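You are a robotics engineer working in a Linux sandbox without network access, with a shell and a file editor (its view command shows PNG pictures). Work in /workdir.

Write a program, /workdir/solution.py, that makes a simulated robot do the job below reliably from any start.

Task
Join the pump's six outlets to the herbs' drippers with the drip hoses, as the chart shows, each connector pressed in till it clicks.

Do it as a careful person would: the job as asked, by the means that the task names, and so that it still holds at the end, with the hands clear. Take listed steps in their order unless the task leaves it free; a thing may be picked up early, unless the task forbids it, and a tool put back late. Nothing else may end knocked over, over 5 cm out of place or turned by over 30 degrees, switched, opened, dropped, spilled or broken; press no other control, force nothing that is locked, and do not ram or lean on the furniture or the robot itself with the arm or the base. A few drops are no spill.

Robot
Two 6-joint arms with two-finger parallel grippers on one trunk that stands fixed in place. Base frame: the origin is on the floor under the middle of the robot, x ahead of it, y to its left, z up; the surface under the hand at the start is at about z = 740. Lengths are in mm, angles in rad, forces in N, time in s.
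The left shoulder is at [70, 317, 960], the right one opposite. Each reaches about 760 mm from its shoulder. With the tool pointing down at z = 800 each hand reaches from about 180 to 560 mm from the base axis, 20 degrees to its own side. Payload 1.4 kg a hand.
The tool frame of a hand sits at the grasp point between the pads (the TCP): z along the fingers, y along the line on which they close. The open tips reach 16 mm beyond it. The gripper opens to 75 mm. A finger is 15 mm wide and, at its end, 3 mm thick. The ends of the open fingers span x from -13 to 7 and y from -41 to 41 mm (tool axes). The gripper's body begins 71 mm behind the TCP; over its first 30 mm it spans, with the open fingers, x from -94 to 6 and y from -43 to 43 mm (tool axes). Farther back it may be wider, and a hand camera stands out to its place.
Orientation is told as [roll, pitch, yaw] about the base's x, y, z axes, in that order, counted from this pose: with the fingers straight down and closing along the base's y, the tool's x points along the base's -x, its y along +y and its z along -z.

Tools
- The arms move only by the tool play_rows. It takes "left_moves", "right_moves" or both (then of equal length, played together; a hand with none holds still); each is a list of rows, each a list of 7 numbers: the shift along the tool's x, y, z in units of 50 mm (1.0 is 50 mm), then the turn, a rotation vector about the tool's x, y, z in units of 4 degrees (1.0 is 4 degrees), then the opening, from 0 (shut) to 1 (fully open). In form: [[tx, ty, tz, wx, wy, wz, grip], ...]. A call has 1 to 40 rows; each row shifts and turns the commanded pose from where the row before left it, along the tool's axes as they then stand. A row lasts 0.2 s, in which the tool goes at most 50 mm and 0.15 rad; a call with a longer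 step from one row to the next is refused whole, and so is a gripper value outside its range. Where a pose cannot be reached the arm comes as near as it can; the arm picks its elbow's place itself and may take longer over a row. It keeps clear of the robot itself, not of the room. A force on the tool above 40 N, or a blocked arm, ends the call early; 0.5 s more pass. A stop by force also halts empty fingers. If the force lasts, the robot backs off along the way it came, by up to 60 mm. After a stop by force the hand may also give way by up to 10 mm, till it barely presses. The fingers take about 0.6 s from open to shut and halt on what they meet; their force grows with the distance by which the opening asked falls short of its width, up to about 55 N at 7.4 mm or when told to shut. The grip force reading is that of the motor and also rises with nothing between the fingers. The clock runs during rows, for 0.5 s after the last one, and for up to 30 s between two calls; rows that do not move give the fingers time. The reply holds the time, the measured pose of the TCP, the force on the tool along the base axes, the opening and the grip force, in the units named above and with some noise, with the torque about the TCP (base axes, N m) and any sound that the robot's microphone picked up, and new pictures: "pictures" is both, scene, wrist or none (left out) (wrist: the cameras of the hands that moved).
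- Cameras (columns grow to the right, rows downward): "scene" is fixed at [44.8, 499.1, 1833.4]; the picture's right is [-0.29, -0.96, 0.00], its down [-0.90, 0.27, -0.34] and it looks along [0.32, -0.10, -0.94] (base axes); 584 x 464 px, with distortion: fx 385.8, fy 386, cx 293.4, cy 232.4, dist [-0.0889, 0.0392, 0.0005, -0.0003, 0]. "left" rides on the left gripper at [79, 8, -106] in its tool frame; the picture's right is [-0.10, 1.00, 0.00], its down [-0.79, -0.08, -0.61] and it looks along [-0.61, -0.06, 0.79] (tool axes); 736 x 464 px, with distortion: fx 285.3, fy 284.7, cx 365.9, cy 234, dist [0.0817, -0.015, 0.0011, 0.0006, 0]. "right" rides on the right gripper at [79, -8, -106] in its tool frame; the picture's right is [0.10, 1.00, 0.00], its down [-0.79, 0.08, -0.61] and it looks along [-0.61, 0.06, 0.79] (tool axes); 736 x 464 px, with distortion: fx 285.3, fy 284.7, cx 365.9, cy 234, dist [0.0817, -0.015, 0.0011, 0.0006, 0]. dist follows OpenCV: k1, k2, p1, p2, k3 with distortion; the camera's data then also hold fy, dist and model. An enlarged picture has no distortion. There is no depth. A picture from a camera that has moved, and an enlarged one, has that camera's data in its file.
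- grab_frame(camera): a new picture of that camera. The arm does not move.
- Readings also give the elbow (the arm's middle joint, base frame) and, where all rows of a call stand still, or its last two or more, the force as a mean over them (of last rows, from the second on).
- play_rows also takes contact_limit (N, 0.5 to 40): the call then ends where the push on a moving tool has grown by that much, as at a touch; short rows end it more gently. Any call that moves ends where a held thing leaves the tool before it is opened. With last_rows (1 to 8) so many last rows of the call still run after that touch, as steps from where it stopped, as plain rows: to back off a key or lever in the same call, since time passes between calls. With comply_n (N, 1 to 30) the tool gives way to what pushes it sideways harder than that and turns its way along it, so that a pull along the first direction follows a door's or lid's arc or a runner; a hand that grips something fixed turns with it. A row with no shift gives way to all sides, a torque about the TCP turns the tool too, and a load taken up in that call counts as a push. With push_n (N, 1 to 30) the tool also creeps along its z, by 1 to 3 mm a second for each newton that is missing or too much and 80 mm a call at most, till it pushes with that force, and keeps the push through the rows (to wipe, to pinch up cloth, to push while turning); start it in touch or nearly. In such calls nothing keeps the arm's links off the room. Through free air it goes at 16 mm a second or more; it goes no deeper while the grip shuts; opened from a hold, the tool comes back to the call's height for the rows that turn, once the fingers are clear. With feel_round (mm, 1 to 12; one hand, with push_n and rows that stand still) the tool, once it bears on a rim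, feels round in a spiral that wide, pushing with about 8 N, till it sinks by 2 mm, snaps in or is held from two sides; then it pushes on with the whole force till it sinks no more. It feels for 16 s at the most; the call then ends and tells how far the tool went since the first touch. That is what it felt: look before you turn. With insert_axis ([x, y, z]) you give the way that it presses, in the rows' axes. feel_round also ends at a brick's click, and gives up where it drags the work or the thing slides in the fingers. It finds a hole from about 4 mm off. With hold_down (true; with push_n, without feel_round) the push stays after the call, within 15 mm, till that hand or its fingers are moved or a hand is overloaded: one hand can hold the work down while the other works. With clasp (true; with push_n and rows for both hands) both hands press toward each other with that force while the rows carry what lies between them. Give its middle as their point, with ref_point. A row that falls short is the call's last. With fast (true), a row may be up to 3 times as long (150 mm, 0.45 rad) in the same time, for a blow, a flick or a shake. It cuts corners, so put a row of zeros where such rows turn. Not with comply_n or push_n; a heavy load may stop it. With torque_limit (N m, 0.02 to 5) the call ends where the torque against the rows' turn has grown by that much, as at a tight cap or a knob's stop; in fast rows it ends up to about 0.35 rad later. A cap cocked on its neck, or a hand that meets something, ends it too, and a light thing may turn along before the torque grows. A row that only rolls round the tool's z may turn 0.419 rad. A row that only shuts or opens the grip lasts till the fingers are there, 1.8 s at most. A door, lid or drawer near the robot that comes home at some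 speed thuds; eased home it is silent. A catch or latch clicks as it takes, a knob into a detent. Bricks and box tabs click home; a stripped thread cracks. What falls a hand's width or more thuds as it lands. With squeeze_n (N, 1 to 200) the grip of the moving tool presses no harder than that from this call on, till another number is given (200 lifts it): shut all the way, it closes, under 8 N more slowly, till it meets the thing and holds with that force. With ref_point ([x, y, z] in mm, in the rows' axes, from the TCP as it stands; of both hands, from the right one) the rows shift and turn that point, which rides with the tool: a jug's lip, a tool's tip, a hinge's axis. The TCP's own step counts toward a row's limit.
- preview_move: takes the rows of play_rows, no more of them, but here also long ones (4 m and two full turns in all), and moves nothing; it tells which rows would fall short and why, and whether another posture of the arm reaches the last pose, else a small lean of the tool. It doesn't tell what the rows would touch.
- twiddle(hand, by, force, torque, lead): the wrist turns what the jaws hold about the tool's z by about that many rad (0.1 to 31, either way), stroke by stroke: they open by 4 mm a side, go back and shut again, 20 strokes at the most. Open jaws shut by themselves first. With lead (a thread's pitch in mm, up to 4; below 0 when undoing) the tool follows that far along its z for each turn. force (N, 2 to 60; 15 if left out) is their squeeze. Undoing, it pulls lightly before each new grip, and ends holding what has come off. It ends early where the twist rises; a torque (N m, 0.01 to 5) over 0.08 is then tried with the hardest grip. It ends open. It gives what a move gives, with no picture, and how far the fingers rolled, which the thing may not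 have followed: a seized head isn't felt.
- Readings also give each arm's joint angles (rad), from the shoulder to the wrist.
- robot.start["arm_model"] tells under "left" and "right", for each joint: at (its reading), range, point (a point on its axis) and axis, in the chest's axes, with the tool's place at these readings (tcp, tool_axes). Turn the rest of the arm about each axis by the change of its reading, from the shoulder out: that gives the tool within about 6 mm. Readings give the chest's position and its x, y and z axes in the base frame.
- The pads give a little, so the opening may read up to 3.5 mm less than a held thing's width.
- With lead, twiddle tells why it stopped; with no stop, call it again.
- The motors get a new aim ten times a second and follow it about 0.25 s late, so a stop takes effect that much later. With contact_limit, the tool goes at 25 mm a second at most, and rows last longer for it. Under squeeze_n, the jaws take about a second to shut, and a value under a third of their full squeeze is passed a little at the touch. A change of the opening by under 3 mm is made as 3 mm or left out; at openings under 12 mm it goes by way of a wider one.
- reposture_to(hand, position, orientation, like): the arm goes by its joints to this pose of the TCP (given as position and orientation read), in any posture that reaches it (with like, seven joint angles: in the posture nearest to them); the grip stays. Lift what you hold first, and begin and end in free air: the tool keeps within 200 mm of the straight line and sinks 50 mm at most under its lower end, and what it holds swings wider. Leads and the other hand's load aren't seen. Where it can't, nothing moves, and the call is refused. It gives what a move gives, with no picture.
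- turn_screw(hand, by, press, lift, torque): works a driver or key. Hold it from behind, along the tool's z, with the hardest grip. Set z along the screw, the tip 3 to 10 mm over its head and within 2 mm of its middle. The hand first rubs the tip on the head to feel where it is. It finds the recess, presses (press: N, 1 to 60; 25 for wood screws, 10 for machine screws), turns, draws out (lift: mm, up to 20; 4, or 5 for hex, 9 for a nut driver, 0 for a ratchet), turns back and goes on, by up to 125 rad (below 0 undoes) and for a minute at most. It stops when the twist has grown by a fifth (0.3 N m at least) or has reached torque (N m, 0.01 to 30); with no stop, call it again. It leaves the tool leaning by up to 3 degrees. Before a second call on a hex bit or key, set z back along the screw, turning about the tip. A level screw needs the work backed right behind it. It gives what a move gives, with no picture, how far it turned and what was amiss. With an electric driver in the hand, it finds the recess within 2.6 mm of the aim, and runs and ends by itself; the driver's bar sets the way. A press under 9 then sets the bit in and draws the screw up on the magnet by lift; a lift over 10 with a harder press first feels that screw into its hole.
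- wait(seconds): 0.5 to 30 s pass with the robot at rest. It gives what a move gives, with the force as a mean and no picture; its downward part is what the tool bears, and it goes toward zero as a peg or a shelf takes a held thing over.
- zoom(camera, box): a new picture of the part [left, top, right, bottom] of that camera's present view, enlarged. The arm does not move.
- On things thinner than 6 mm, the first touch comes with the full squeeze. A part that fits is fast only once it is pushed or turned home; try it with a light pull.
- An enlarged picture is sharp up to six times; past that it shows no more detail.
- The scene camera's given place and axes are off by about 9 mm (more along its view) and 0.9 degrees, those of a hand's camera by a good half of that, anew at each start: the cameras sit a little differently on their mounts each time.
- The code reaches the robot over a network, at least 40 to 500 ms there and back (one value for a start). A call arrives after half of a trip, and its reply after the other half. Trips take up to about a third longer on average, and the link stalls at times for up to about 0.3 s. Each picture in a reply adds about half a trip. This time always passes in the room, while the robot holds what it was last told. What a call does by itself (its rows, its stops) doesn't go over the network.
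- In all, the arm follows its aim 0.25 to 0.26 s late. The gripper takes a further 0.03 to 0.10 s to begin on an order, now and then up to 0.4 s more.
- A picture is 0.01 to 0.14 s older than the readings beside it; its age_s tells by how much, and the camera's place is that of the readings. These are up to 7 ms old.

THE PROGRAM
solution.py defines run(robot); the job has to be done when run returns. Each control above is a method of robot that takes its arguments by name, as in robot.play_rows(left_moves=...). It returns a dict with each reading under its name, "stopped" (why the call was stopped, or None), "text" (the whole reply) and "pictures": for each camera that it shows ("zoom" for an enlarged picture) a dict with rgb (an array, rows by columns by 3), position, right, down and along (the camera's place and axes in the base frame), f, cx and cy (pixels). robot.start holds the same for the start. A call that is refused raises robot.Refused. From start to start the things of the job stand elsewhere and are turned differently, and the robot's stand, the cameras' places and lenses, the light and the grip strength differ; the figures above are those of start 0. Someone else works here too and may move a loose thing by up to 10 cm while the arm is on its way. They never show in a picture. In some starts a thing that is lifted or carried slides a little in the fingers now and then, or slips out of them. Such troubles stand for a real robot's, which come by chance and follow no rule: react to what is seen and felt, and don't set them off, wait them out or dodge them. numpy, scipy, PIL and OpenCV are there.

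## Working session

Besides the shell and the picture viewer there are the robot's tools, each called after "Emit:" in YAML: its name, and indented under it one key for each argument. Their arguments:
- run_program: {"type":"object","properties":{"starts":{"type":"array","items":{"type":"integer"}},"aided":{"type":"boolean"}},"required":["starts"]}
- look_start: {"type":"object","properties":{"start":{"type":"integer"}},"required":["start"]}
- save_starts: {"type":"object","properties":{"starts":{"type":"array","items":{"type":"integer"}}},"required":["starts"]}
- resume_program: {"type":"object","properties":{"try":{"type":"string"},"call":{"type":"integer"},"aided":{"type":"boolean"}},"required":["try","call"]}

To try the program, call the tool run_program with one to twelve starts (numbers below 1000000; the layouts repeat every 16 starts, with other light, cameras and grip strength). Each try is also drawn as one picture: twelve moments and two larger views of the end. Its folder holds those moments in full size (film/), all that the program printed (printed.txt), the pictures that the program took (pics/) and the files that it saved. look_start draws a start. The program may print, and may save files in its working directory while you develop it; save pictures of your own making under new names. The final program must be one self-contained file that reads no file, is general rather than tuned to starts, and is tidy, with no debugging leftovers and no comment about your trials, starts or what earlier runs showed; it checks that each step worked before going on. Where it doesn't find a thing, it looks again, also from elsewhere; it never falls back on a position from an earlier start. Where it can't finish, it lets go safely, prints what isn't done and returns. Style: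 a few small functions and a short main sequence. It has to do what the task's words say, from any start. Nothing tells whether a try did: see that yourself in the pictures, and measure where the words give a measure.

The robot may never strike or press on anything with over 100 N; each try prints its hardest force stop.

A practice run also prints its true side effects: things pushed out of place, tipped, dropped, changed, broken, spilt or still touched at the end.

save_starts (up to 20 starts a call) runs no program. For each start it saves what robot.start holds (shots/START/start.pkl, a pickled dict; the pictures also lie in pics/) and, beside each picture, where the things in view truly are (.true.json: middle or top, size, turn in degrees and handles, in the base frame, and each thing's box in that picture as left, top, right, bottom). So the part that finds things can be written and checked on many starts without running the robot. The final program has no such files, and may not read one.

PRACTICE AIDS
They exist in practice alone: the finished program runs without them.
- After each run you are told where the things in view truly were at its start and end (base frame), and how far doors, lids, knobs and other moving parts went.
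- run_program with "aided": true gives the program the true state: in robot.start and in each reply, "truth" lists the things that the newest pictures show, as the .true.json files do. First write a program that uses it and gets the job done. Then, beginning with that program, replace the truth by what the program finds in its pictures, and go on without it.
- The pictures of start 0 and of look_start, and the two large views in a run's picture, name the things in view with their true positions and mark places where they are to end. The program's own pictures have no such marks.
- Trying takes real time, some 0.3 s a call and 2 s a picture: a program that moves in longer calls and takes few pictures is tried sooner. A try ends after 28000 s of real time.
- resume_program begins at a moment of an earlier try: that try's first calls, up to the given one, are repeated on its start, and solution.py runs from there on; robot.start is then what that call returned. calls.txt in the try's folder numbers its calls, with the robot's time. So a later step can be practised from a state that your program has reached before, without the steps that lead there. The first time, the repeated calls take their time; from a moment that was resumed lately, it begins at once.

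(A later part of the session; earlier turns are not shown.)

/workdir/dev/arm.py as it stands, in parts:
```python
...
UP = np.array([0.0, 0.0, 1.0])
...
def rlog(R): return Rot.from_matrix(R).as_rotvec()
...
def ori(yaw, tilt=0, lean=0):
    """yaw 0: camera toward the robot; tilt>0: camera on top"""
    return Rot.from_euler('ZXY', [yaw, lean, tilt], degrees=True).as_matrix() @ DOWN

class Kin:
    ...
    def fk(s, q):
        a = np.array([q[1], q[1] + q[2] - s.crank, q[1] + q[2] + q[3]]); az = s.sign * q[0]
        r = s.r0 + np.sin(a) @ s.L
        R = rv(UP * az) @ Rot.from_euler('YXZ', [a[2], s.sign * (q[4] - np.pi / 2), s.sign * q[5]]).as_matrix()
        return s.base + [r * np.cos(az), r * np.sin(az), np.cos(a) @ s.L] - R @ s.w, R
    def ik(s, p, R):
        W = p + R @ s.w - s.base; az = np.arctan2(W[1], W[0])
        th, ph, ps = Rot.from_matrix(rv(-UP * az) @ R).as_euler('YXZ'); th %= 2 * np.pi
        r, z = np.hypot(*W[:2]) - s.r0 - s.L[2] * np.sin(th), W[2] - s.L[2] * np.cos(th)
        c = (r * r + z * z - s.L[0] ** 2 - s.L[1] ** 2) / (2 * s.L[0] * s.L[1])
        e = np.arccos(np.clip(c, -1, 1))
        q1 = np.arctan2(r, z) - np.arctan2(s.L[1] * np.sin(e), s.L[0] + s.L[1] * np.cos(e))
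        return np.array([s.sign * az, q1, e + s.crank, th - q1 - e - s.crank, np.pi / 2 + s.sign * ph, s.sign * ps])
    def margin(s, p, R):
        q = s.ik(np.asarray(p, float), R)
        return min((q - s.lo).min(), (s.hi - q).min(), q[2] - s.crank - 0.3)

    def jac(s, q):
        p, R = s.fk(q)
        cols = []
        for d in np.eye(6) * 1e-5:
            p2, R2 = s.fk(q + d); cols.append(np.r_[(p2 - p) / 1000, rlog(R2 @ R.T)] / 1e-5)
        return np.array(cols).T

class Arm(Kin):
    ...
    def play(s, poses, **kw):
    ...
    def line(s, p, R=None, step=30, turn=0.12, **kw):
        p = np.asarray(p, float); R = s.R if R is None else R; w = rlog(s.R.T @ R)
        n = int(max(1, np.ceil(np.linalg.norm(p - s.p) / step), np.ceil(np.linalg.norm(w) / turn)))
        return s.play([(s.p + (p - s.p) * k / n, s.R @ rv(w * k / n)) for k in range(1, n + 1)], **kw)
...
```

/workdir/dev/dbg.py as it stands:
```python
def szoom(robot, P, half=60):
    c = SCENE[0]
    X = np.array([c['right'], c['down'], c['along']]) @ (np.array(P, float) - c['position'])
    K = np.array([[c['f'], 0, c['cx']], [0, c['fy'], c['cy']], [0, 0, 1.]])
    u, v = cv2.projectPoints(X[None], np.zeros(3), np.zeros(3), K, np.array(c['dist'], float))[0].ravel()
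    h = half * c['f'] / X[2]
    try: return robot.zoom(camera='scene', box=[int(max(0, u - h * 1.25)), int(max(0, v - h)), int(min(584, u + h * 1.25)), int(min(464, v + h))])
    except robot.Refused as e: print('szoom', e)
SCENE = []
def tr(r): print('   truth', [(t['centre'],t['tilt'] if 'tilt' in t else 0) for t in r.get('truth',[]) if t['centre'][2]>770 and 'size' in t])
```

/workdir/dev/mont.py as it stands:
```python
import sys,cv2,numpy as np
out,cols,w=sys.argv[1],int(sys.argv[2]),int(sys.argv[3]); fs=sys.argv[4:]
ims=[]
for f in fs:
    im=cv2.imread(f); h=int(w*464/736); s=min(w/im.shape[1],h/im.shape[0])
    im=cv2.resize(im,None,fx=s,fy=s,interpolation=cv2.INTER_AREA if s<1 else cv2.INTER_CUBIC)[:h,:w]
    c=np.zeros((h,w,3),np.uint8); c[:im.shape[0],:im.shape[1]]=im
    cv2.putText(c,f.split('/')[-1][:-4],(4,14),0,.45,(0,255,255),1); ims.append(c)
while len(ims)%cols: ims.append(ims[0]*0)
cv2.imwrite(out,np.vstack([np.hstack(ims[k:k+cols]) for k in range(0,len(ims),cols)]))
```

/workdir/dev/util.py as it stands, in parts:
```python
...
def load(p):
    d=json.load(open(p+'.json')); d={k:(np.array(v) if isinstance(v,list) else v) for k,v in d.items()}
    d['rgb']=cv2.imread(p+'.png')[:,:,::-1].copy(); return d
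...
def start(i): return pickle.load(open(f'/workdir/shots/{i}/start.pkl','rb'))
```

View /workdir/tmp/a.jpg

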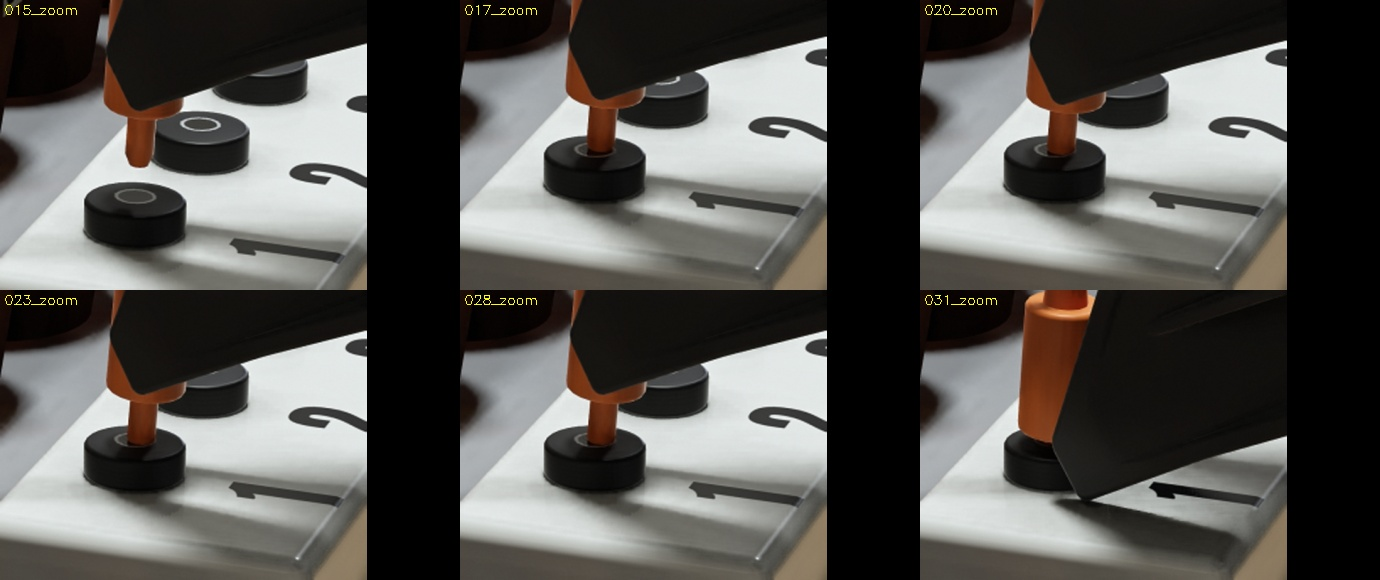

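```bash
cd /workdir
cat > dev/e5.py <<'E'
def run(robot):
    np.set_printoptions(precision=3,suppress=True,linewidth=170)
    SCENE.append(robot.start['pictures']['scene'])
    L=Arm(robot,'left'); R=Arm(robot,'right'); L.g=14; R.g=4
    R.line((330,-100,1000),ori(40,-60))
    R.line((330,80,1000),ori(70,-115)); print(R.margin(R.p,R.R))
    L.line((330,200,1100),ori(0,-15))
    L.line((330,80,1070),ori(0,-15))
    for dz in (20,30,40,50,60,80):
        d=L.R.T@(-UP*dz)/50
        print(dz,robot.preview_move(left_moves=[[*map(float,d),0,0,0,.2]])['text'][:300])
    for z in (1045,1035,1025):
        L.line((330,80,z),step=3); szoom(robot,R.p,50)
    robot.grab_frame(camera='scene'); robot.grab_frame(camera='left'); robot.grab_frame(camera='right')
    L.line((330,80,1080)); L.g=0
    L.line((300,520,950),ori(20,-10))
    L.line((290,540,780),ori(20,-10))
    p0,R0=np.array([290,540,757.]),L.R
    L.line(p0,step=5)
    K=np.array([80,80,80,10,10,10.]); q0=L.ik(p0,R0); J=L.jac(q0)
    for F in (0,4,8,12,16,20,20,20,12,4,0):
        qc=q0+J[:3].T@(-UP*F)/K
        r=L.line(*L.fk(qc),step=5)
        q=np.delete(r['left_joint angles'],2)
        print(F,'dq',qc-q,'tau',-L.jac(q).T@np.r_[r['left_force'],r['left_wrist_torque']],'moved',(L.pm-p0).round(1),np.degrees(rlog(L.Rm@R0.T)).round(1))
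        if r['stopped']: break
    L.line(p0+40*UP,R0)
E
cat dev/arm.py dev/dbg.py dev/e5.py > solution.py
```

```text
(no output)
```

Emit:
run_program:
  starts: [3]
  aided: true

```text
start 3: the program ran to its end; ended at 31 s after 27 calls; force stops 1, the hardest at 48 N; side effects: none; picture: runs/007_start3/film.png
truly, at the start (base frame, mm): drip hose middle [426.0, -112.0, 742.0]; hose connector middle [342.0, -157.0, 747.0], turned 104.0 degrees; hose connector middle [331.0, -118.0, 747.0], turned -72.0 degrees; drip hose middle [427.0, 619.0, 744.0]; hose connector middle [386.0, 705.0, 747.0], turned 11.0 degrees; hose connector middle [424.0, 715.0, 747.0], turned 15.0 degrees; drip hose middle [482.0, 613.0, 742.0]; hose connector middle [460.0, 706.0, 747.0], turned -2.0 degrees; hose connector middle [500.0, 706.0, 747.0], turned -177.0 degrees; drip hose middle [556.0, 624.0, 742.0]; hose connector middle [534.0, 716.0, 747.0], turned -1.0 degrees; hose connector middle [574.0, 717.0, 747.0], turned -176.0 degrees; drip hose middle [547.0, 64.0, 745.0]; hose connector middle [475.0, 3.0, 747.0], turned -60.0 degrees; hose connector middle [454.0, 37.0, 747.0], turned 123.0 degrees; drip hose middle [590.0, -178.0, 742.0]
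truly, at the end (base frame, mm): drip hose middle [426.0, -112.0, 742.0]; hose connector middle [342.0, -157.0, 747.0], turned 104.0 degrees; hose connector middle [331.0, -118.0, 747.0], turned -72.0 degrees; drip hose middle [427.0, 619.0, 744.0]; hose connector middle [386.0, 705.0, 747.0], turned 11.0 degrees; hose connector middle [424.0, 715.0, 747.0], turned 15.0 degrees; drip hose middle [482.0, 613.0, 742.0]; hose connector middle [460.0, 706.0, 747.0], turned -2.0 degrees; hose connector middle [500.0, 706.0, 747.0], turned -177.0 degrees; drip hose middle [556.0, 624.0, 742.0]; hose connector middle [534.0, 716.0, 747.0], turned -1.0 degrees; hose connector middle [574.0, 717.0, 747.0], turned -176.0 degrees; drip hose middle [547.0, 64.0, 745.0]; hose connector middle [475.0, 3.0, 747.0], turned -60.0 degrees; hose connector middle [454.0, 37.0, 747.0], turned 123.0 degrees; hose connector middle [497.0, -201.0, 747.0], turned 90.0 degrees
-6.9] F [-0.8  0.1 -1.5] w 3.9  ['right hand out of reach, approached as far as the arm can: row 8 (row 8: joint 4 at its end (1 is at the shoulder); short by 8.0 mm and 0.052 rad)']
0.0098114128766853
l t 8.3 cmd [ 330.  200. 1100.] err [-12.1  24.5 -12.6] [-0.3  0.8 -0.2] F [-0.6  1.  -1. ] w 14.3  ['left hand out of reach, approached as far as the arm can: row 13 (row 13: joint 4 at its end (1 is at the shoulder); short by 31.0 mm and 0.017 rad)']
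l t 10.0 cmd [ 330.   80. 1070.] err [-1.   1.3 -2.8] [-0.2 -0.   0.1] F [-3.1  1.9 -3. ] w 14.3  
20 every row is in reach
30 every row is in reach
40 every row is in reach
50 every row is in reach
60 every row is in reach
80 every row is in reach
l t 13.6 cmd [ 330.   80. 1045.] err [-0.3  1.2 -0.3] [-0.1  0.1  0.3] F [ 1.6 -1.3  1.6] w 14.3  
l t 15.3 cmd [ 330.   80. 1035.] err [-0.7  1.  -0.3] [-0.2  0.1  0.1] F [ 1.4 -2.   1. ] w 14.3  
l t 17.0 cmd [ 330.   80. 1025.] err [-0.1  1.5  1. ] [-0.2  0.1  0.4] F [ 1.9 -1.8  0.6] w 14.3  
l t 19.0 cmd [ 330.   80. 1080.] err [  1.8   1.1 -13.3] [-0.3 -0.1  0.3] F [-2.5  2.4 -3.4] w 14.3  ['left hand out of reach, approached as far as the arm can: row 2 (row 2: joint 4 at its end (1 is at the shoulder); short by 14.0 mm and 0.0 rad)']
l t 22.9 cmd [300. 520. 950.] err [ -1.7   2.7 -12.9] [0.  0.2 0.3] F [-2.  -2.5 -1.1] w 0.0  
l t 24.7 cmd [290. 540. 780.] err [ 0.3  5.2 -8.1] [0.1 0.1 0.2] F [-0.6 -1.4  0.8] w 0.0  
l t 26.4 cmd [290. 540. 757.] err [ 0.1  2.7 -3.3] [-0.   0.3  0. ] F [-3.  -2.1 23.5] w 0.0  
l t 27.4 cmd [290. 540. 757.] err [ 0.1  2.7 -3.3] [-0.   0.3  0. ] F [-2.6 -2.3 23.9] w 0.0  
0 dq [ 0.003 -0.017  0.012  0.    -0.002  0.004] tau [ 0.072  6.818  2.624 -0.879 -0.154 -0.03 ] moved [ 0.1  2.7 -3.3] [-0.   0.3  0. ]
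l t 28.4 cmd [285.5 534.9 750.7] err [ 1.8  5.  -1.1] [ 0.5 -0.1 -0. ] F [-3.2 -2.3 32.8] w 0.0  
4 dq [ 0.002 -0.01   0.013  0.007 -0.007  0.004] tau [ 0.155  9.462  3.838 -1.014 -0.3    0.042] moved [-2.7 -0.1 -7.4] [-0.5  0.8 -0. ]
l t 29.6 cmd [280.9 529.7 744.6] err [ 8.4 12.8  9.7] [ 2.1 -1.2  0.2] F [-1.9 -1.9 21. ] w 0.0 stopped in row 2 (left hand): the force on the tool passed its limit at 48 N (the readings ['stops so far: 1, the hardest at 48 N']
8 dq [ 0.002  0.017  0.027 -0.003 -0.011  0.002] tau [-0.045  6.105  2.507 -0.636 -0.131  0.025] moved [-0.7  2.5 -2.7] [-0.   0.5  0.1]
l t 30.7 cmd [290. 540. 797.] err [-3.2 -4.3 -5.2] [-0.6  1.  -0.1] F [ 0.6  0.6 -1. ] w 0.0  ['stops so far: 1, the hardest at 48 N']
```

```bash
cd /workdir/runs/007_start3/pics; python3 /workdir/dev/mont.py /workdir/tmp/a.jpg 2 560 $(ls *zoom.png | tail -1) $(ls *scene.png | tail -1) $(ls *left.png | tail -1) $(ls *right.png | tail -1); cd /workdir
cat > dev/t_ik.py <<'E'
from util import *
from arm import *
s=start(3)
K={h:Kin(s['arm_model'][h],np.array(s['chest position'])) for h in('left','right')}
def rng(o): return f'{min(o)}..{max(o)}' if o else '-'
for h,yaws,Ps in (('right',(0,30,60,90,120),[(330,-50),(330,50),(320,150),(320,280)]),('left',(-90,-45,0,45,90),[(330,50),(320,150),(320,280)])):
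  for P in Ps:
    for z in (850,920,1000,1100,1250):
        if h=='right' and z>1100: continue
        print(h,P,z,' '.join(f"{y}:"+rng([t for t in range(-140,41,5) if K[h].margin([*P,z],ori(y,t))>0.06]) for y in yaws))
E
python3 dev/t_ik.py
```

```text
right (330, -50) 850 0:-80..25 30:-75..15 60:-75..15 90:-85..25 120:-65..40
right (330, -50) 920 0:-85..10 30:-85..5 60:-85..10 90:-90..15 120:-65..35
right (330, -50) 1000 0:-95..-5 30:-95..-5 60:-95..-5 90:-90..-5 120:-55..-5
right (330, -50) 1100 0:-100..-30 30:-110..-25 60:-110..-25 90:-100..-35 120:-
right (330, 50) 850 0:-85..10 30:-80..5 60:-80..5 90:-85..5 120:-80..20
right (330, 50) 920 0:-90..0 30:-90..-5 60:-85..-5 90:-90..-5 120:-80..5
right (330, 50) 1000 0:-95..-20 30:-95..-15 60:-100..-15 90:-95..-15 120:-80..-25
right (330, 50) 1100 0:-100..-45 30:-110..-35 60:-110..-30 90:-105..-35 120:-80..-75
right (320, 150) 850 0:-90..-20 30:-90..-15 60:-85..-15 90:-90..-15 120:-90..-20
right (320, 150) 920 0:-90..-30 30:-95..-20 60:-90..-20 90:-95..-20 120:-90..-30
right (320, 150) 1000 0:-95..-45 30:-100..-35 60:-100..-30 90:-100..-35 120:-95..-45
right (320, 150) 1100 0:-100..-70 30:-110..-50 60:-115..-45 90:-110..-50 120:-100..-70
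right (320, 280) 850 0:-90..-85 30:-100..-50 60:-100..-40 90:-100..-45 120:-105..-65
right (320, 280) 920 0:-95..-85 30:-105..-55 60:-105..-45 90:-105..-50 120:-105..-70
right (320, 280) 1000 0:-95..-90 30:-110..-60 60:-110..-55 90:-110..-55 120:-110..-80
right (320, 280) 1100 0:- 30:-120..-75 60:-125..-65 90:-120..-70 120:-120..-90
left (330, 50) 850 -90:-85..25 -45:-75..15 0:-80..25 45:-50..40 90:-
left (330, 50) 920 -90:-90..15 -45:-85..5 0:-85..10 45:-50..40 90:-
left (330, 50) 1000 -90:-90..-5 -45:-95..-5 0:-95..-5 45:- 90:-
left (330, 50) 1100 -90:-100..-35 -45:-115..-25 0:-100..-30 45:- 90:-
left (330, 50) 1250 -90:-110..-70 -45:-135..-55 0:-115..-65 45:- 90:-
left (320, 150) 850 -90:-80..40 -45:-60..30 0:-70..30 45:-65..40 90:0..40
left (320, 150) 920 -90:-80..30 -45:-70..15 0:-80..20 45:-65..40 90:0..40
left (320, 150) 1000 -90:-80..5 -45:-85..0 0:-90..0 45:-55..10 90:0..40
left (320, 150) 1100 -90:-75..-50 -45:-110..-25 0:-105..-25 45:- 90:-
left (320, 150) 1250 -90:- -45:-135..-55 0:-125..-60 45:- 90:-
left (320, 280) 850 -90:-45..40 -45:-75..40 0:-50..35 45:-85..40 90:-35..40
left (320, 280) 920 -90:-45..40 -45:-80..25 0:-65..20 45:-85..30 90:-35..40
left (320, 280) 1000 -90:-30..25 -45:-90..5 0:-85..0 45:-85..5 90:-20..40
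left (320, 280) 1100 -90:- -45:-95..-30 0:-105..-20 45:-85..-35 90:-
left (320, 280) 1250 -90:- -45:-105..-70 0:-140..-55 45:- 90:-
```

View /workdir/tmp/a.jpg

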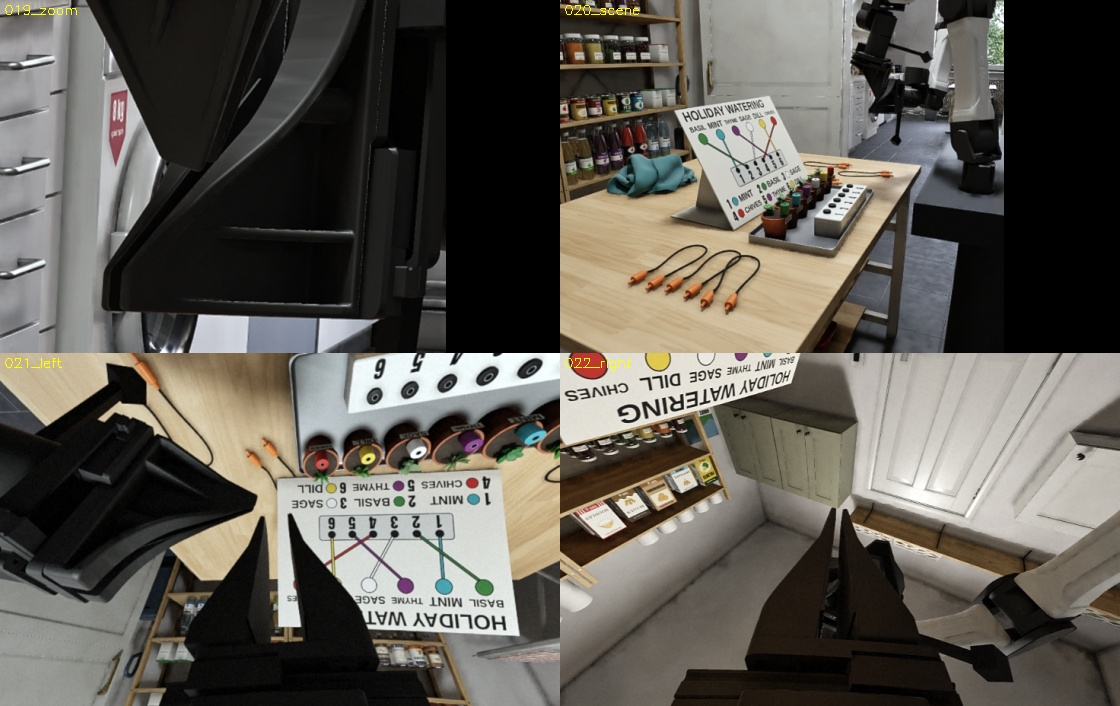

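```bash
cd /workdir
python3 -c "
import json
for i in (3,12): print({t['name'] for t in json.load(open(f'shots/{i}/pics/000_right.true.json'))['things']}, len(json.load(open(f'shots/{i}/pics/000_right.true.json'))['things']))"
cat > dev/e6.py <<'E'
def run(robot):
    L=Arm(robot,'left'); L.g=60
    L.line((280,330,980),ori(0,0),pictures='wrist')
    robot.zoom(camera='left',box=[276,160,456,273])
    L.line((330,330,1000),ori(0,-25),pictures='wrist')
    robot.zoom(camera='left',box=[276,160,456,273])
    L.line((380,330,980),ori(0,-45),pictures='wrist')
    robot.zoom(camera='left',box=[276,160,456,273])
    P=np.array([350,343,850.]); R=ori(-20,-18)
    L.line(P,R,pictures='wrist')
    for d,eps in [((30,0,0),.01),((-30,0,0),.01),((0,30,0),.1),((0,-30,0),.1),((0,0,30),.3),((0,0,-20),.3),((0,-150,100),.01),((0,150,100),.01)]:
        L.line(P+d); L.line(P)
        print(eps)
        L.play([(P+UP*eps*k,R) for k in (1,2,3,2,1,0)])
        r=robot.zoom(camera='left',box=[306,90,426,166])
    print({t['name'] for t in r['truth']})
E
cat dev/arm.py dev/dbg.py dev/e6.py > solution.py
```

```text
{'drip hose', 'hose connector'} 16
{'drip hose', 'hose connector'} 16
```

Emit:
run_program:
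  starts: [3]
  aided: true

```text
start 3: the program ran to its end; ended at 44 s after 39 calls; force stops 0; side effects: none; picture: runs/008_start3/film.png
truly, at the start (base frame, mm): drip hose middle [426.0, -112.0, 742.0]; hose connector middle [342.0, -157.0, 747.0], turned 104.0 degrees; hose connector middle [331.0, -118.0, 747.0], turned -72.0 degrees; drip hose middle [427.0, 619.0, 744.0]; hose connector middle [386.0, 705.0, 747.0], turned 11.0 degrees; hose connector middle [424.0, 715.0, 747.0], turned 15.0 degrees; drip hose middle [482.0, 613.0, 742.0]; hose connector middle [460.0, 706.0, 747.0], turned -2.0 degrees; hose connector middle [500.0, 706.0, 747.0], turned -177.0 degrees; drip hose middle [556.0, 624.0, 742.0]; hose connector middle [534.0, 716.0, 747.0], turned -1.0 degrees; hose connector middle [574.0, 717.0, 747.0], turned -176.0 degrees; drip hose middle [547.0, 64.0, 745.0]; hose connector middle [475.0, 3.0, 747.0], turned -60.0 degrees; hose connector middle [454.0, 37.0, 747.0], turned 123.0 degrees; drip hose middle [590.0, -178.0, 742.0]
truly, at the end (base frame, mm): drip hose middle [426.0, -112.0, 742.0]; hose connector middle [342.0, -157.0, 747.0], turned 104.0 degrees; hose connector middle [331.0, -118.0, 747.0], turned -72.0 degrees; drip hose middle [427.0, 619.0, 744.0]; hose connector middle [386.0, 705.0, 747.0], turned 11.0 degrees; hose connector middle [424.0, 715.0, 747.0], turned 15.0 degrees; drip hose middle [482.0, 613.0, 742.0]; hose connector middle [460.0, 706.0, 747.0], turned -2.0 degrees; hose connector middle [500.0, 706.0, 747.0], turned -177.0 degrees; drip hose middle [556.0, 624.0, 742.0]; hose connector middle [534.0, 716.0, 747.0], turned -1.0 degrees; hose connector middle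 [574.0, 717.0, 747.0], turned -176.0 degrees; drip hose middle [547.0, 64.0, 745.0]; hose connector middle [475.0, 3.0, 747.0], turned -60.0 degrees; hose connector middle [454.0, 37.0, 747.0], turned 123.0 degrees; drip hose middle [590.0, -178.0, 742.0]
0. 330. 980.] err [0.5 2.6 1.1] [0.3 0.1 0.1] F [ 2.2 -0.7  1. ] w 60.1  
l t 7.8 cmd [350. 343. 850.] err [-1.2 -1.1 -2.1] [-0.4  0.   0.1] F [-0.3  0.5  0.9] w 60.1  
l t 8.8 cmd [380. 343. 850.] err [ 0.2  0.7 -2.7] [-0.4 -0.2 -0.2] F [-1.8 -0.5 -0.1] w 60.1  
l t 9.7 cmd [350. 343. 850.] err [ 2.  -0.5 -1.8] [-0.2 -0.2  0.1] F [2.  0.4 0.1] w 60.1  
0.01
l t 11.6 cmd [350. 343. 850.] err [ 1.8 -0.4 -1.8] [-0.2 -0.2  0.1] F [ 1.3 -0.1 -0.2] w 60.1  
l t 12.7 cmd [320. 343. 850.] err [ 2.7 -0.8 -3.8] [-0.2 -0.2  0.1] F [ 2.1  0.8 -0.4] w 60.1  
l t 13.5 cmd [350. 343. 850.] err [ 0.6  1.2 -2.4] [-0.2 -0.2 -0. ] F [-1.9 -0.4 -0.1] w 60.1  
0.01
l t 15.4 cmd [350. 343. 850.] err [ 0.8  1.1 -2.3] [-0.2 -0.2 -0. ] F [-1.5 -1.   0.4] w 60.1  
l t 16.5 cmd [350. 373. 850.] err [ 1.5  3.1 -1.4] [ 0.  -0.2  0.3] F [ 1.1 -0.3  0.2] w 60.1  
l t 17.4 cmd [350. 343. 850.] err [-0.6  0.9 -0.7] [-0.2 -0.2 -0. ] F [0.9 0.7 0.3] w 60.1  
0.1
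l t 19.3 cmd [350. 343. 850.] err [-0.8 -0.5 -0.2] [-0.3 -0.1  0. ] F [0.9 1.1 0.7] w 60.1  
l t 20.4 cmd [350. 313. 850.] err [ 0.6  0.3 -1.2] [-0.3 -0.  -0.1] F [ 1.   0.9 -0.7] w 60.1  
l t 21.3 cmd [350. 343. 850.] err [2.  1.5 1. ] [ 0.  -0.4  0.3] F [0.  0.1 1.1] w 60.1  
0.1
l t 23.1 cmd [350. 343. 850.] err [ 1.  -0.4  0.3] [ 0.1 -0.1  0. ] F [0.3 1.1 0.2] w 60.1  
l t 24.2 cmd [350. 343. 880.] err [-0.4  0.2  0. ] [ 0.1 -0.1  0.3] F [ 0.  -0.7 -1.2] w 60.1  
l t 25.1 cmd [350. 343. 850.] err [-1.6 -0.1  1.3] [ 0.1 -0.1  0.3] F [-0.5 -0.3  0.7] w 60.1  
0.3
l t 27.0 cmd [350. 343. 850.] err [-0.3  0.3  0.7] [ 0.1 -0.1  0.2] F [0.1 0.  1.1] w 60.1  
l t 28.1 cmd [350. 343. 830.] err [-0.3  0.7  1. ] [ 0.1 -0.1  0.3] F [1.1 1.1 1.2] w 60.1  
l t 28.9 cmd [350. 343. 850.] err [ 1.2  0.2 -0.5] [ 0.  -0.2  0.2] F [-1.  -0.7 -0.5] w 60.1  
0.3
l t 30.8 cmd [350. 343. 850.] err [-0.4  0.   0.8] [-0.  -0.1  0.2] F [ 0.1  0.6 -0.4] w 60.1  
l t 33.2 cmd [350. 193. 950.] err [ 2.1 -1.4  0.5] [-0.3 -0.2 -0.2] F [-2.3  1.8 -1.5] w 60.1  
l t 35.3 cmd [350. 343. 850.] err [1.7 0.  3.1] [-0.  -0.1  0.3] F [0.4 0.5 0.7] w 60.1  
0.01
l t 37.1 cmd [350. 343. 850.] err [1.6 0.  3.1] [ 0.1 -0.1  0.3] F [ 0.5 -0.1  0.9] w 60.1  
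l t 39.5 cmd [350. 493. 950.] err [-0.4  0.6  2.9] [ 0.1 -0.1  0.3] F [-2.3 -2.  -0.7] w 60.1  
l t 41.6 cmd [350. 343. 850.] err [ 1.1 -0.4  1.3] [-0.3 -0.3 -0. ] F [2.2 1.4 0.4] w 60.1  
0.01
l t 43.4 cmd [350. 343. 850.] err [ 1.  -0.5  1.2] [-0.4 -0.2 -0.1] F [0.9 0.7 0.5] w 60.1  
{'drip hose', 'hose connector'}
```

```bash
cd /workdir
cd runs/008_start3/pics; Z=($(ls *zoom.png)); L=($(ls *left.png)); python3 /workdir/dev/mont.py /workdir/tmp/a.jpg 3 560 ${L[1]} ${L[2]} ${L[3]} ${L[4]} ${Z[0]} ${Z[4]}; echo ${Z[@]}
```

```text
002_zoom.png 004_zoom.png 007_zoom.png 013_zoom.png 017_zoom.png 022_zoom.png 027_zoom.png 031_zoom.png 036_zoom.png 041_zoom.png 046_zoom.png
```

View /workdir/tmp/a.jpg

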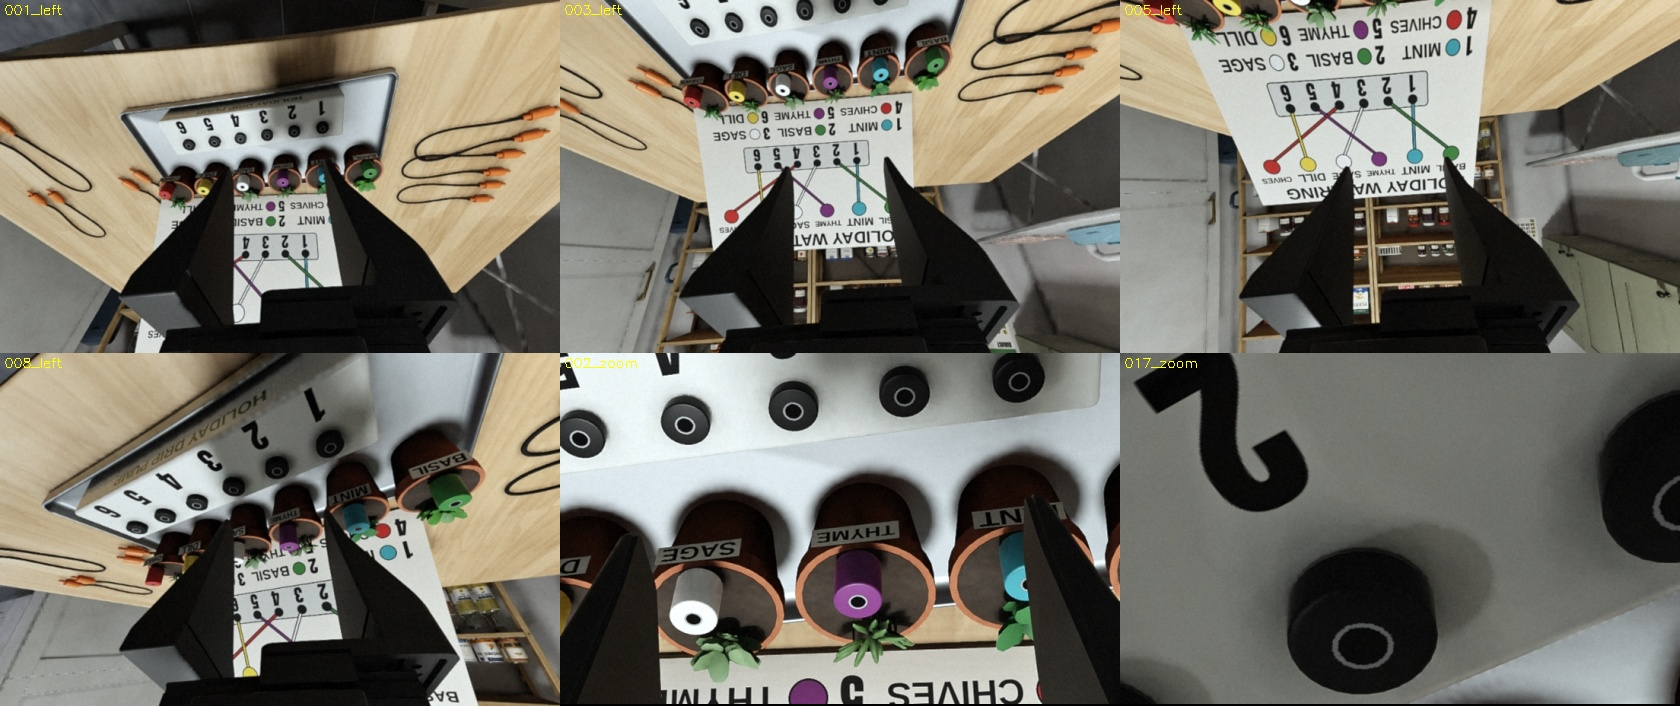

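```bash
cd /workdir && cat > dev/e7.py <<'E'
def run(robot):
    import builtins
    L=Arm(robot,'left'); R=Arm(robot,'right')
    globals()['print']=lambda *a: builtins.print(*a) if a[-1] or a[-2] else None
    R.g=60
    R.line((300,-80,950),ori(10,0),pictures='wrist'); robot.zoom(camera='right',box=[276,150,456,263])
    R.line((260,-130,900),ori(40,10)); robot.zoom(camera='right',box=[276,150,456,263])
    R.g=0; R.line((330,-60,1000),ori(0,-15),pictures='wrist')
    L.g=0
    L.line((300,320,1030),ori(0,-15),pictures='wrist')
    L.line((370,320,1000),ori(0,-50),pictures='wrist')
    L.g=60
    L.line((300,540,930),ori(35,0),pictures='wrist'); robot.zoom(camera='left',box=[276,150,456,263])
    L.line((280,560,900),ori(60,5)); robot.zoom(camera='left',box=[276,150,456,263])
    L.g=0
    L.line((370,640,960),ori(45,-20),pictures='wrist')
E
cat dev/arm.py dev/dbg.py dev/e7.py > solution.py
```

```text
(no output)
```

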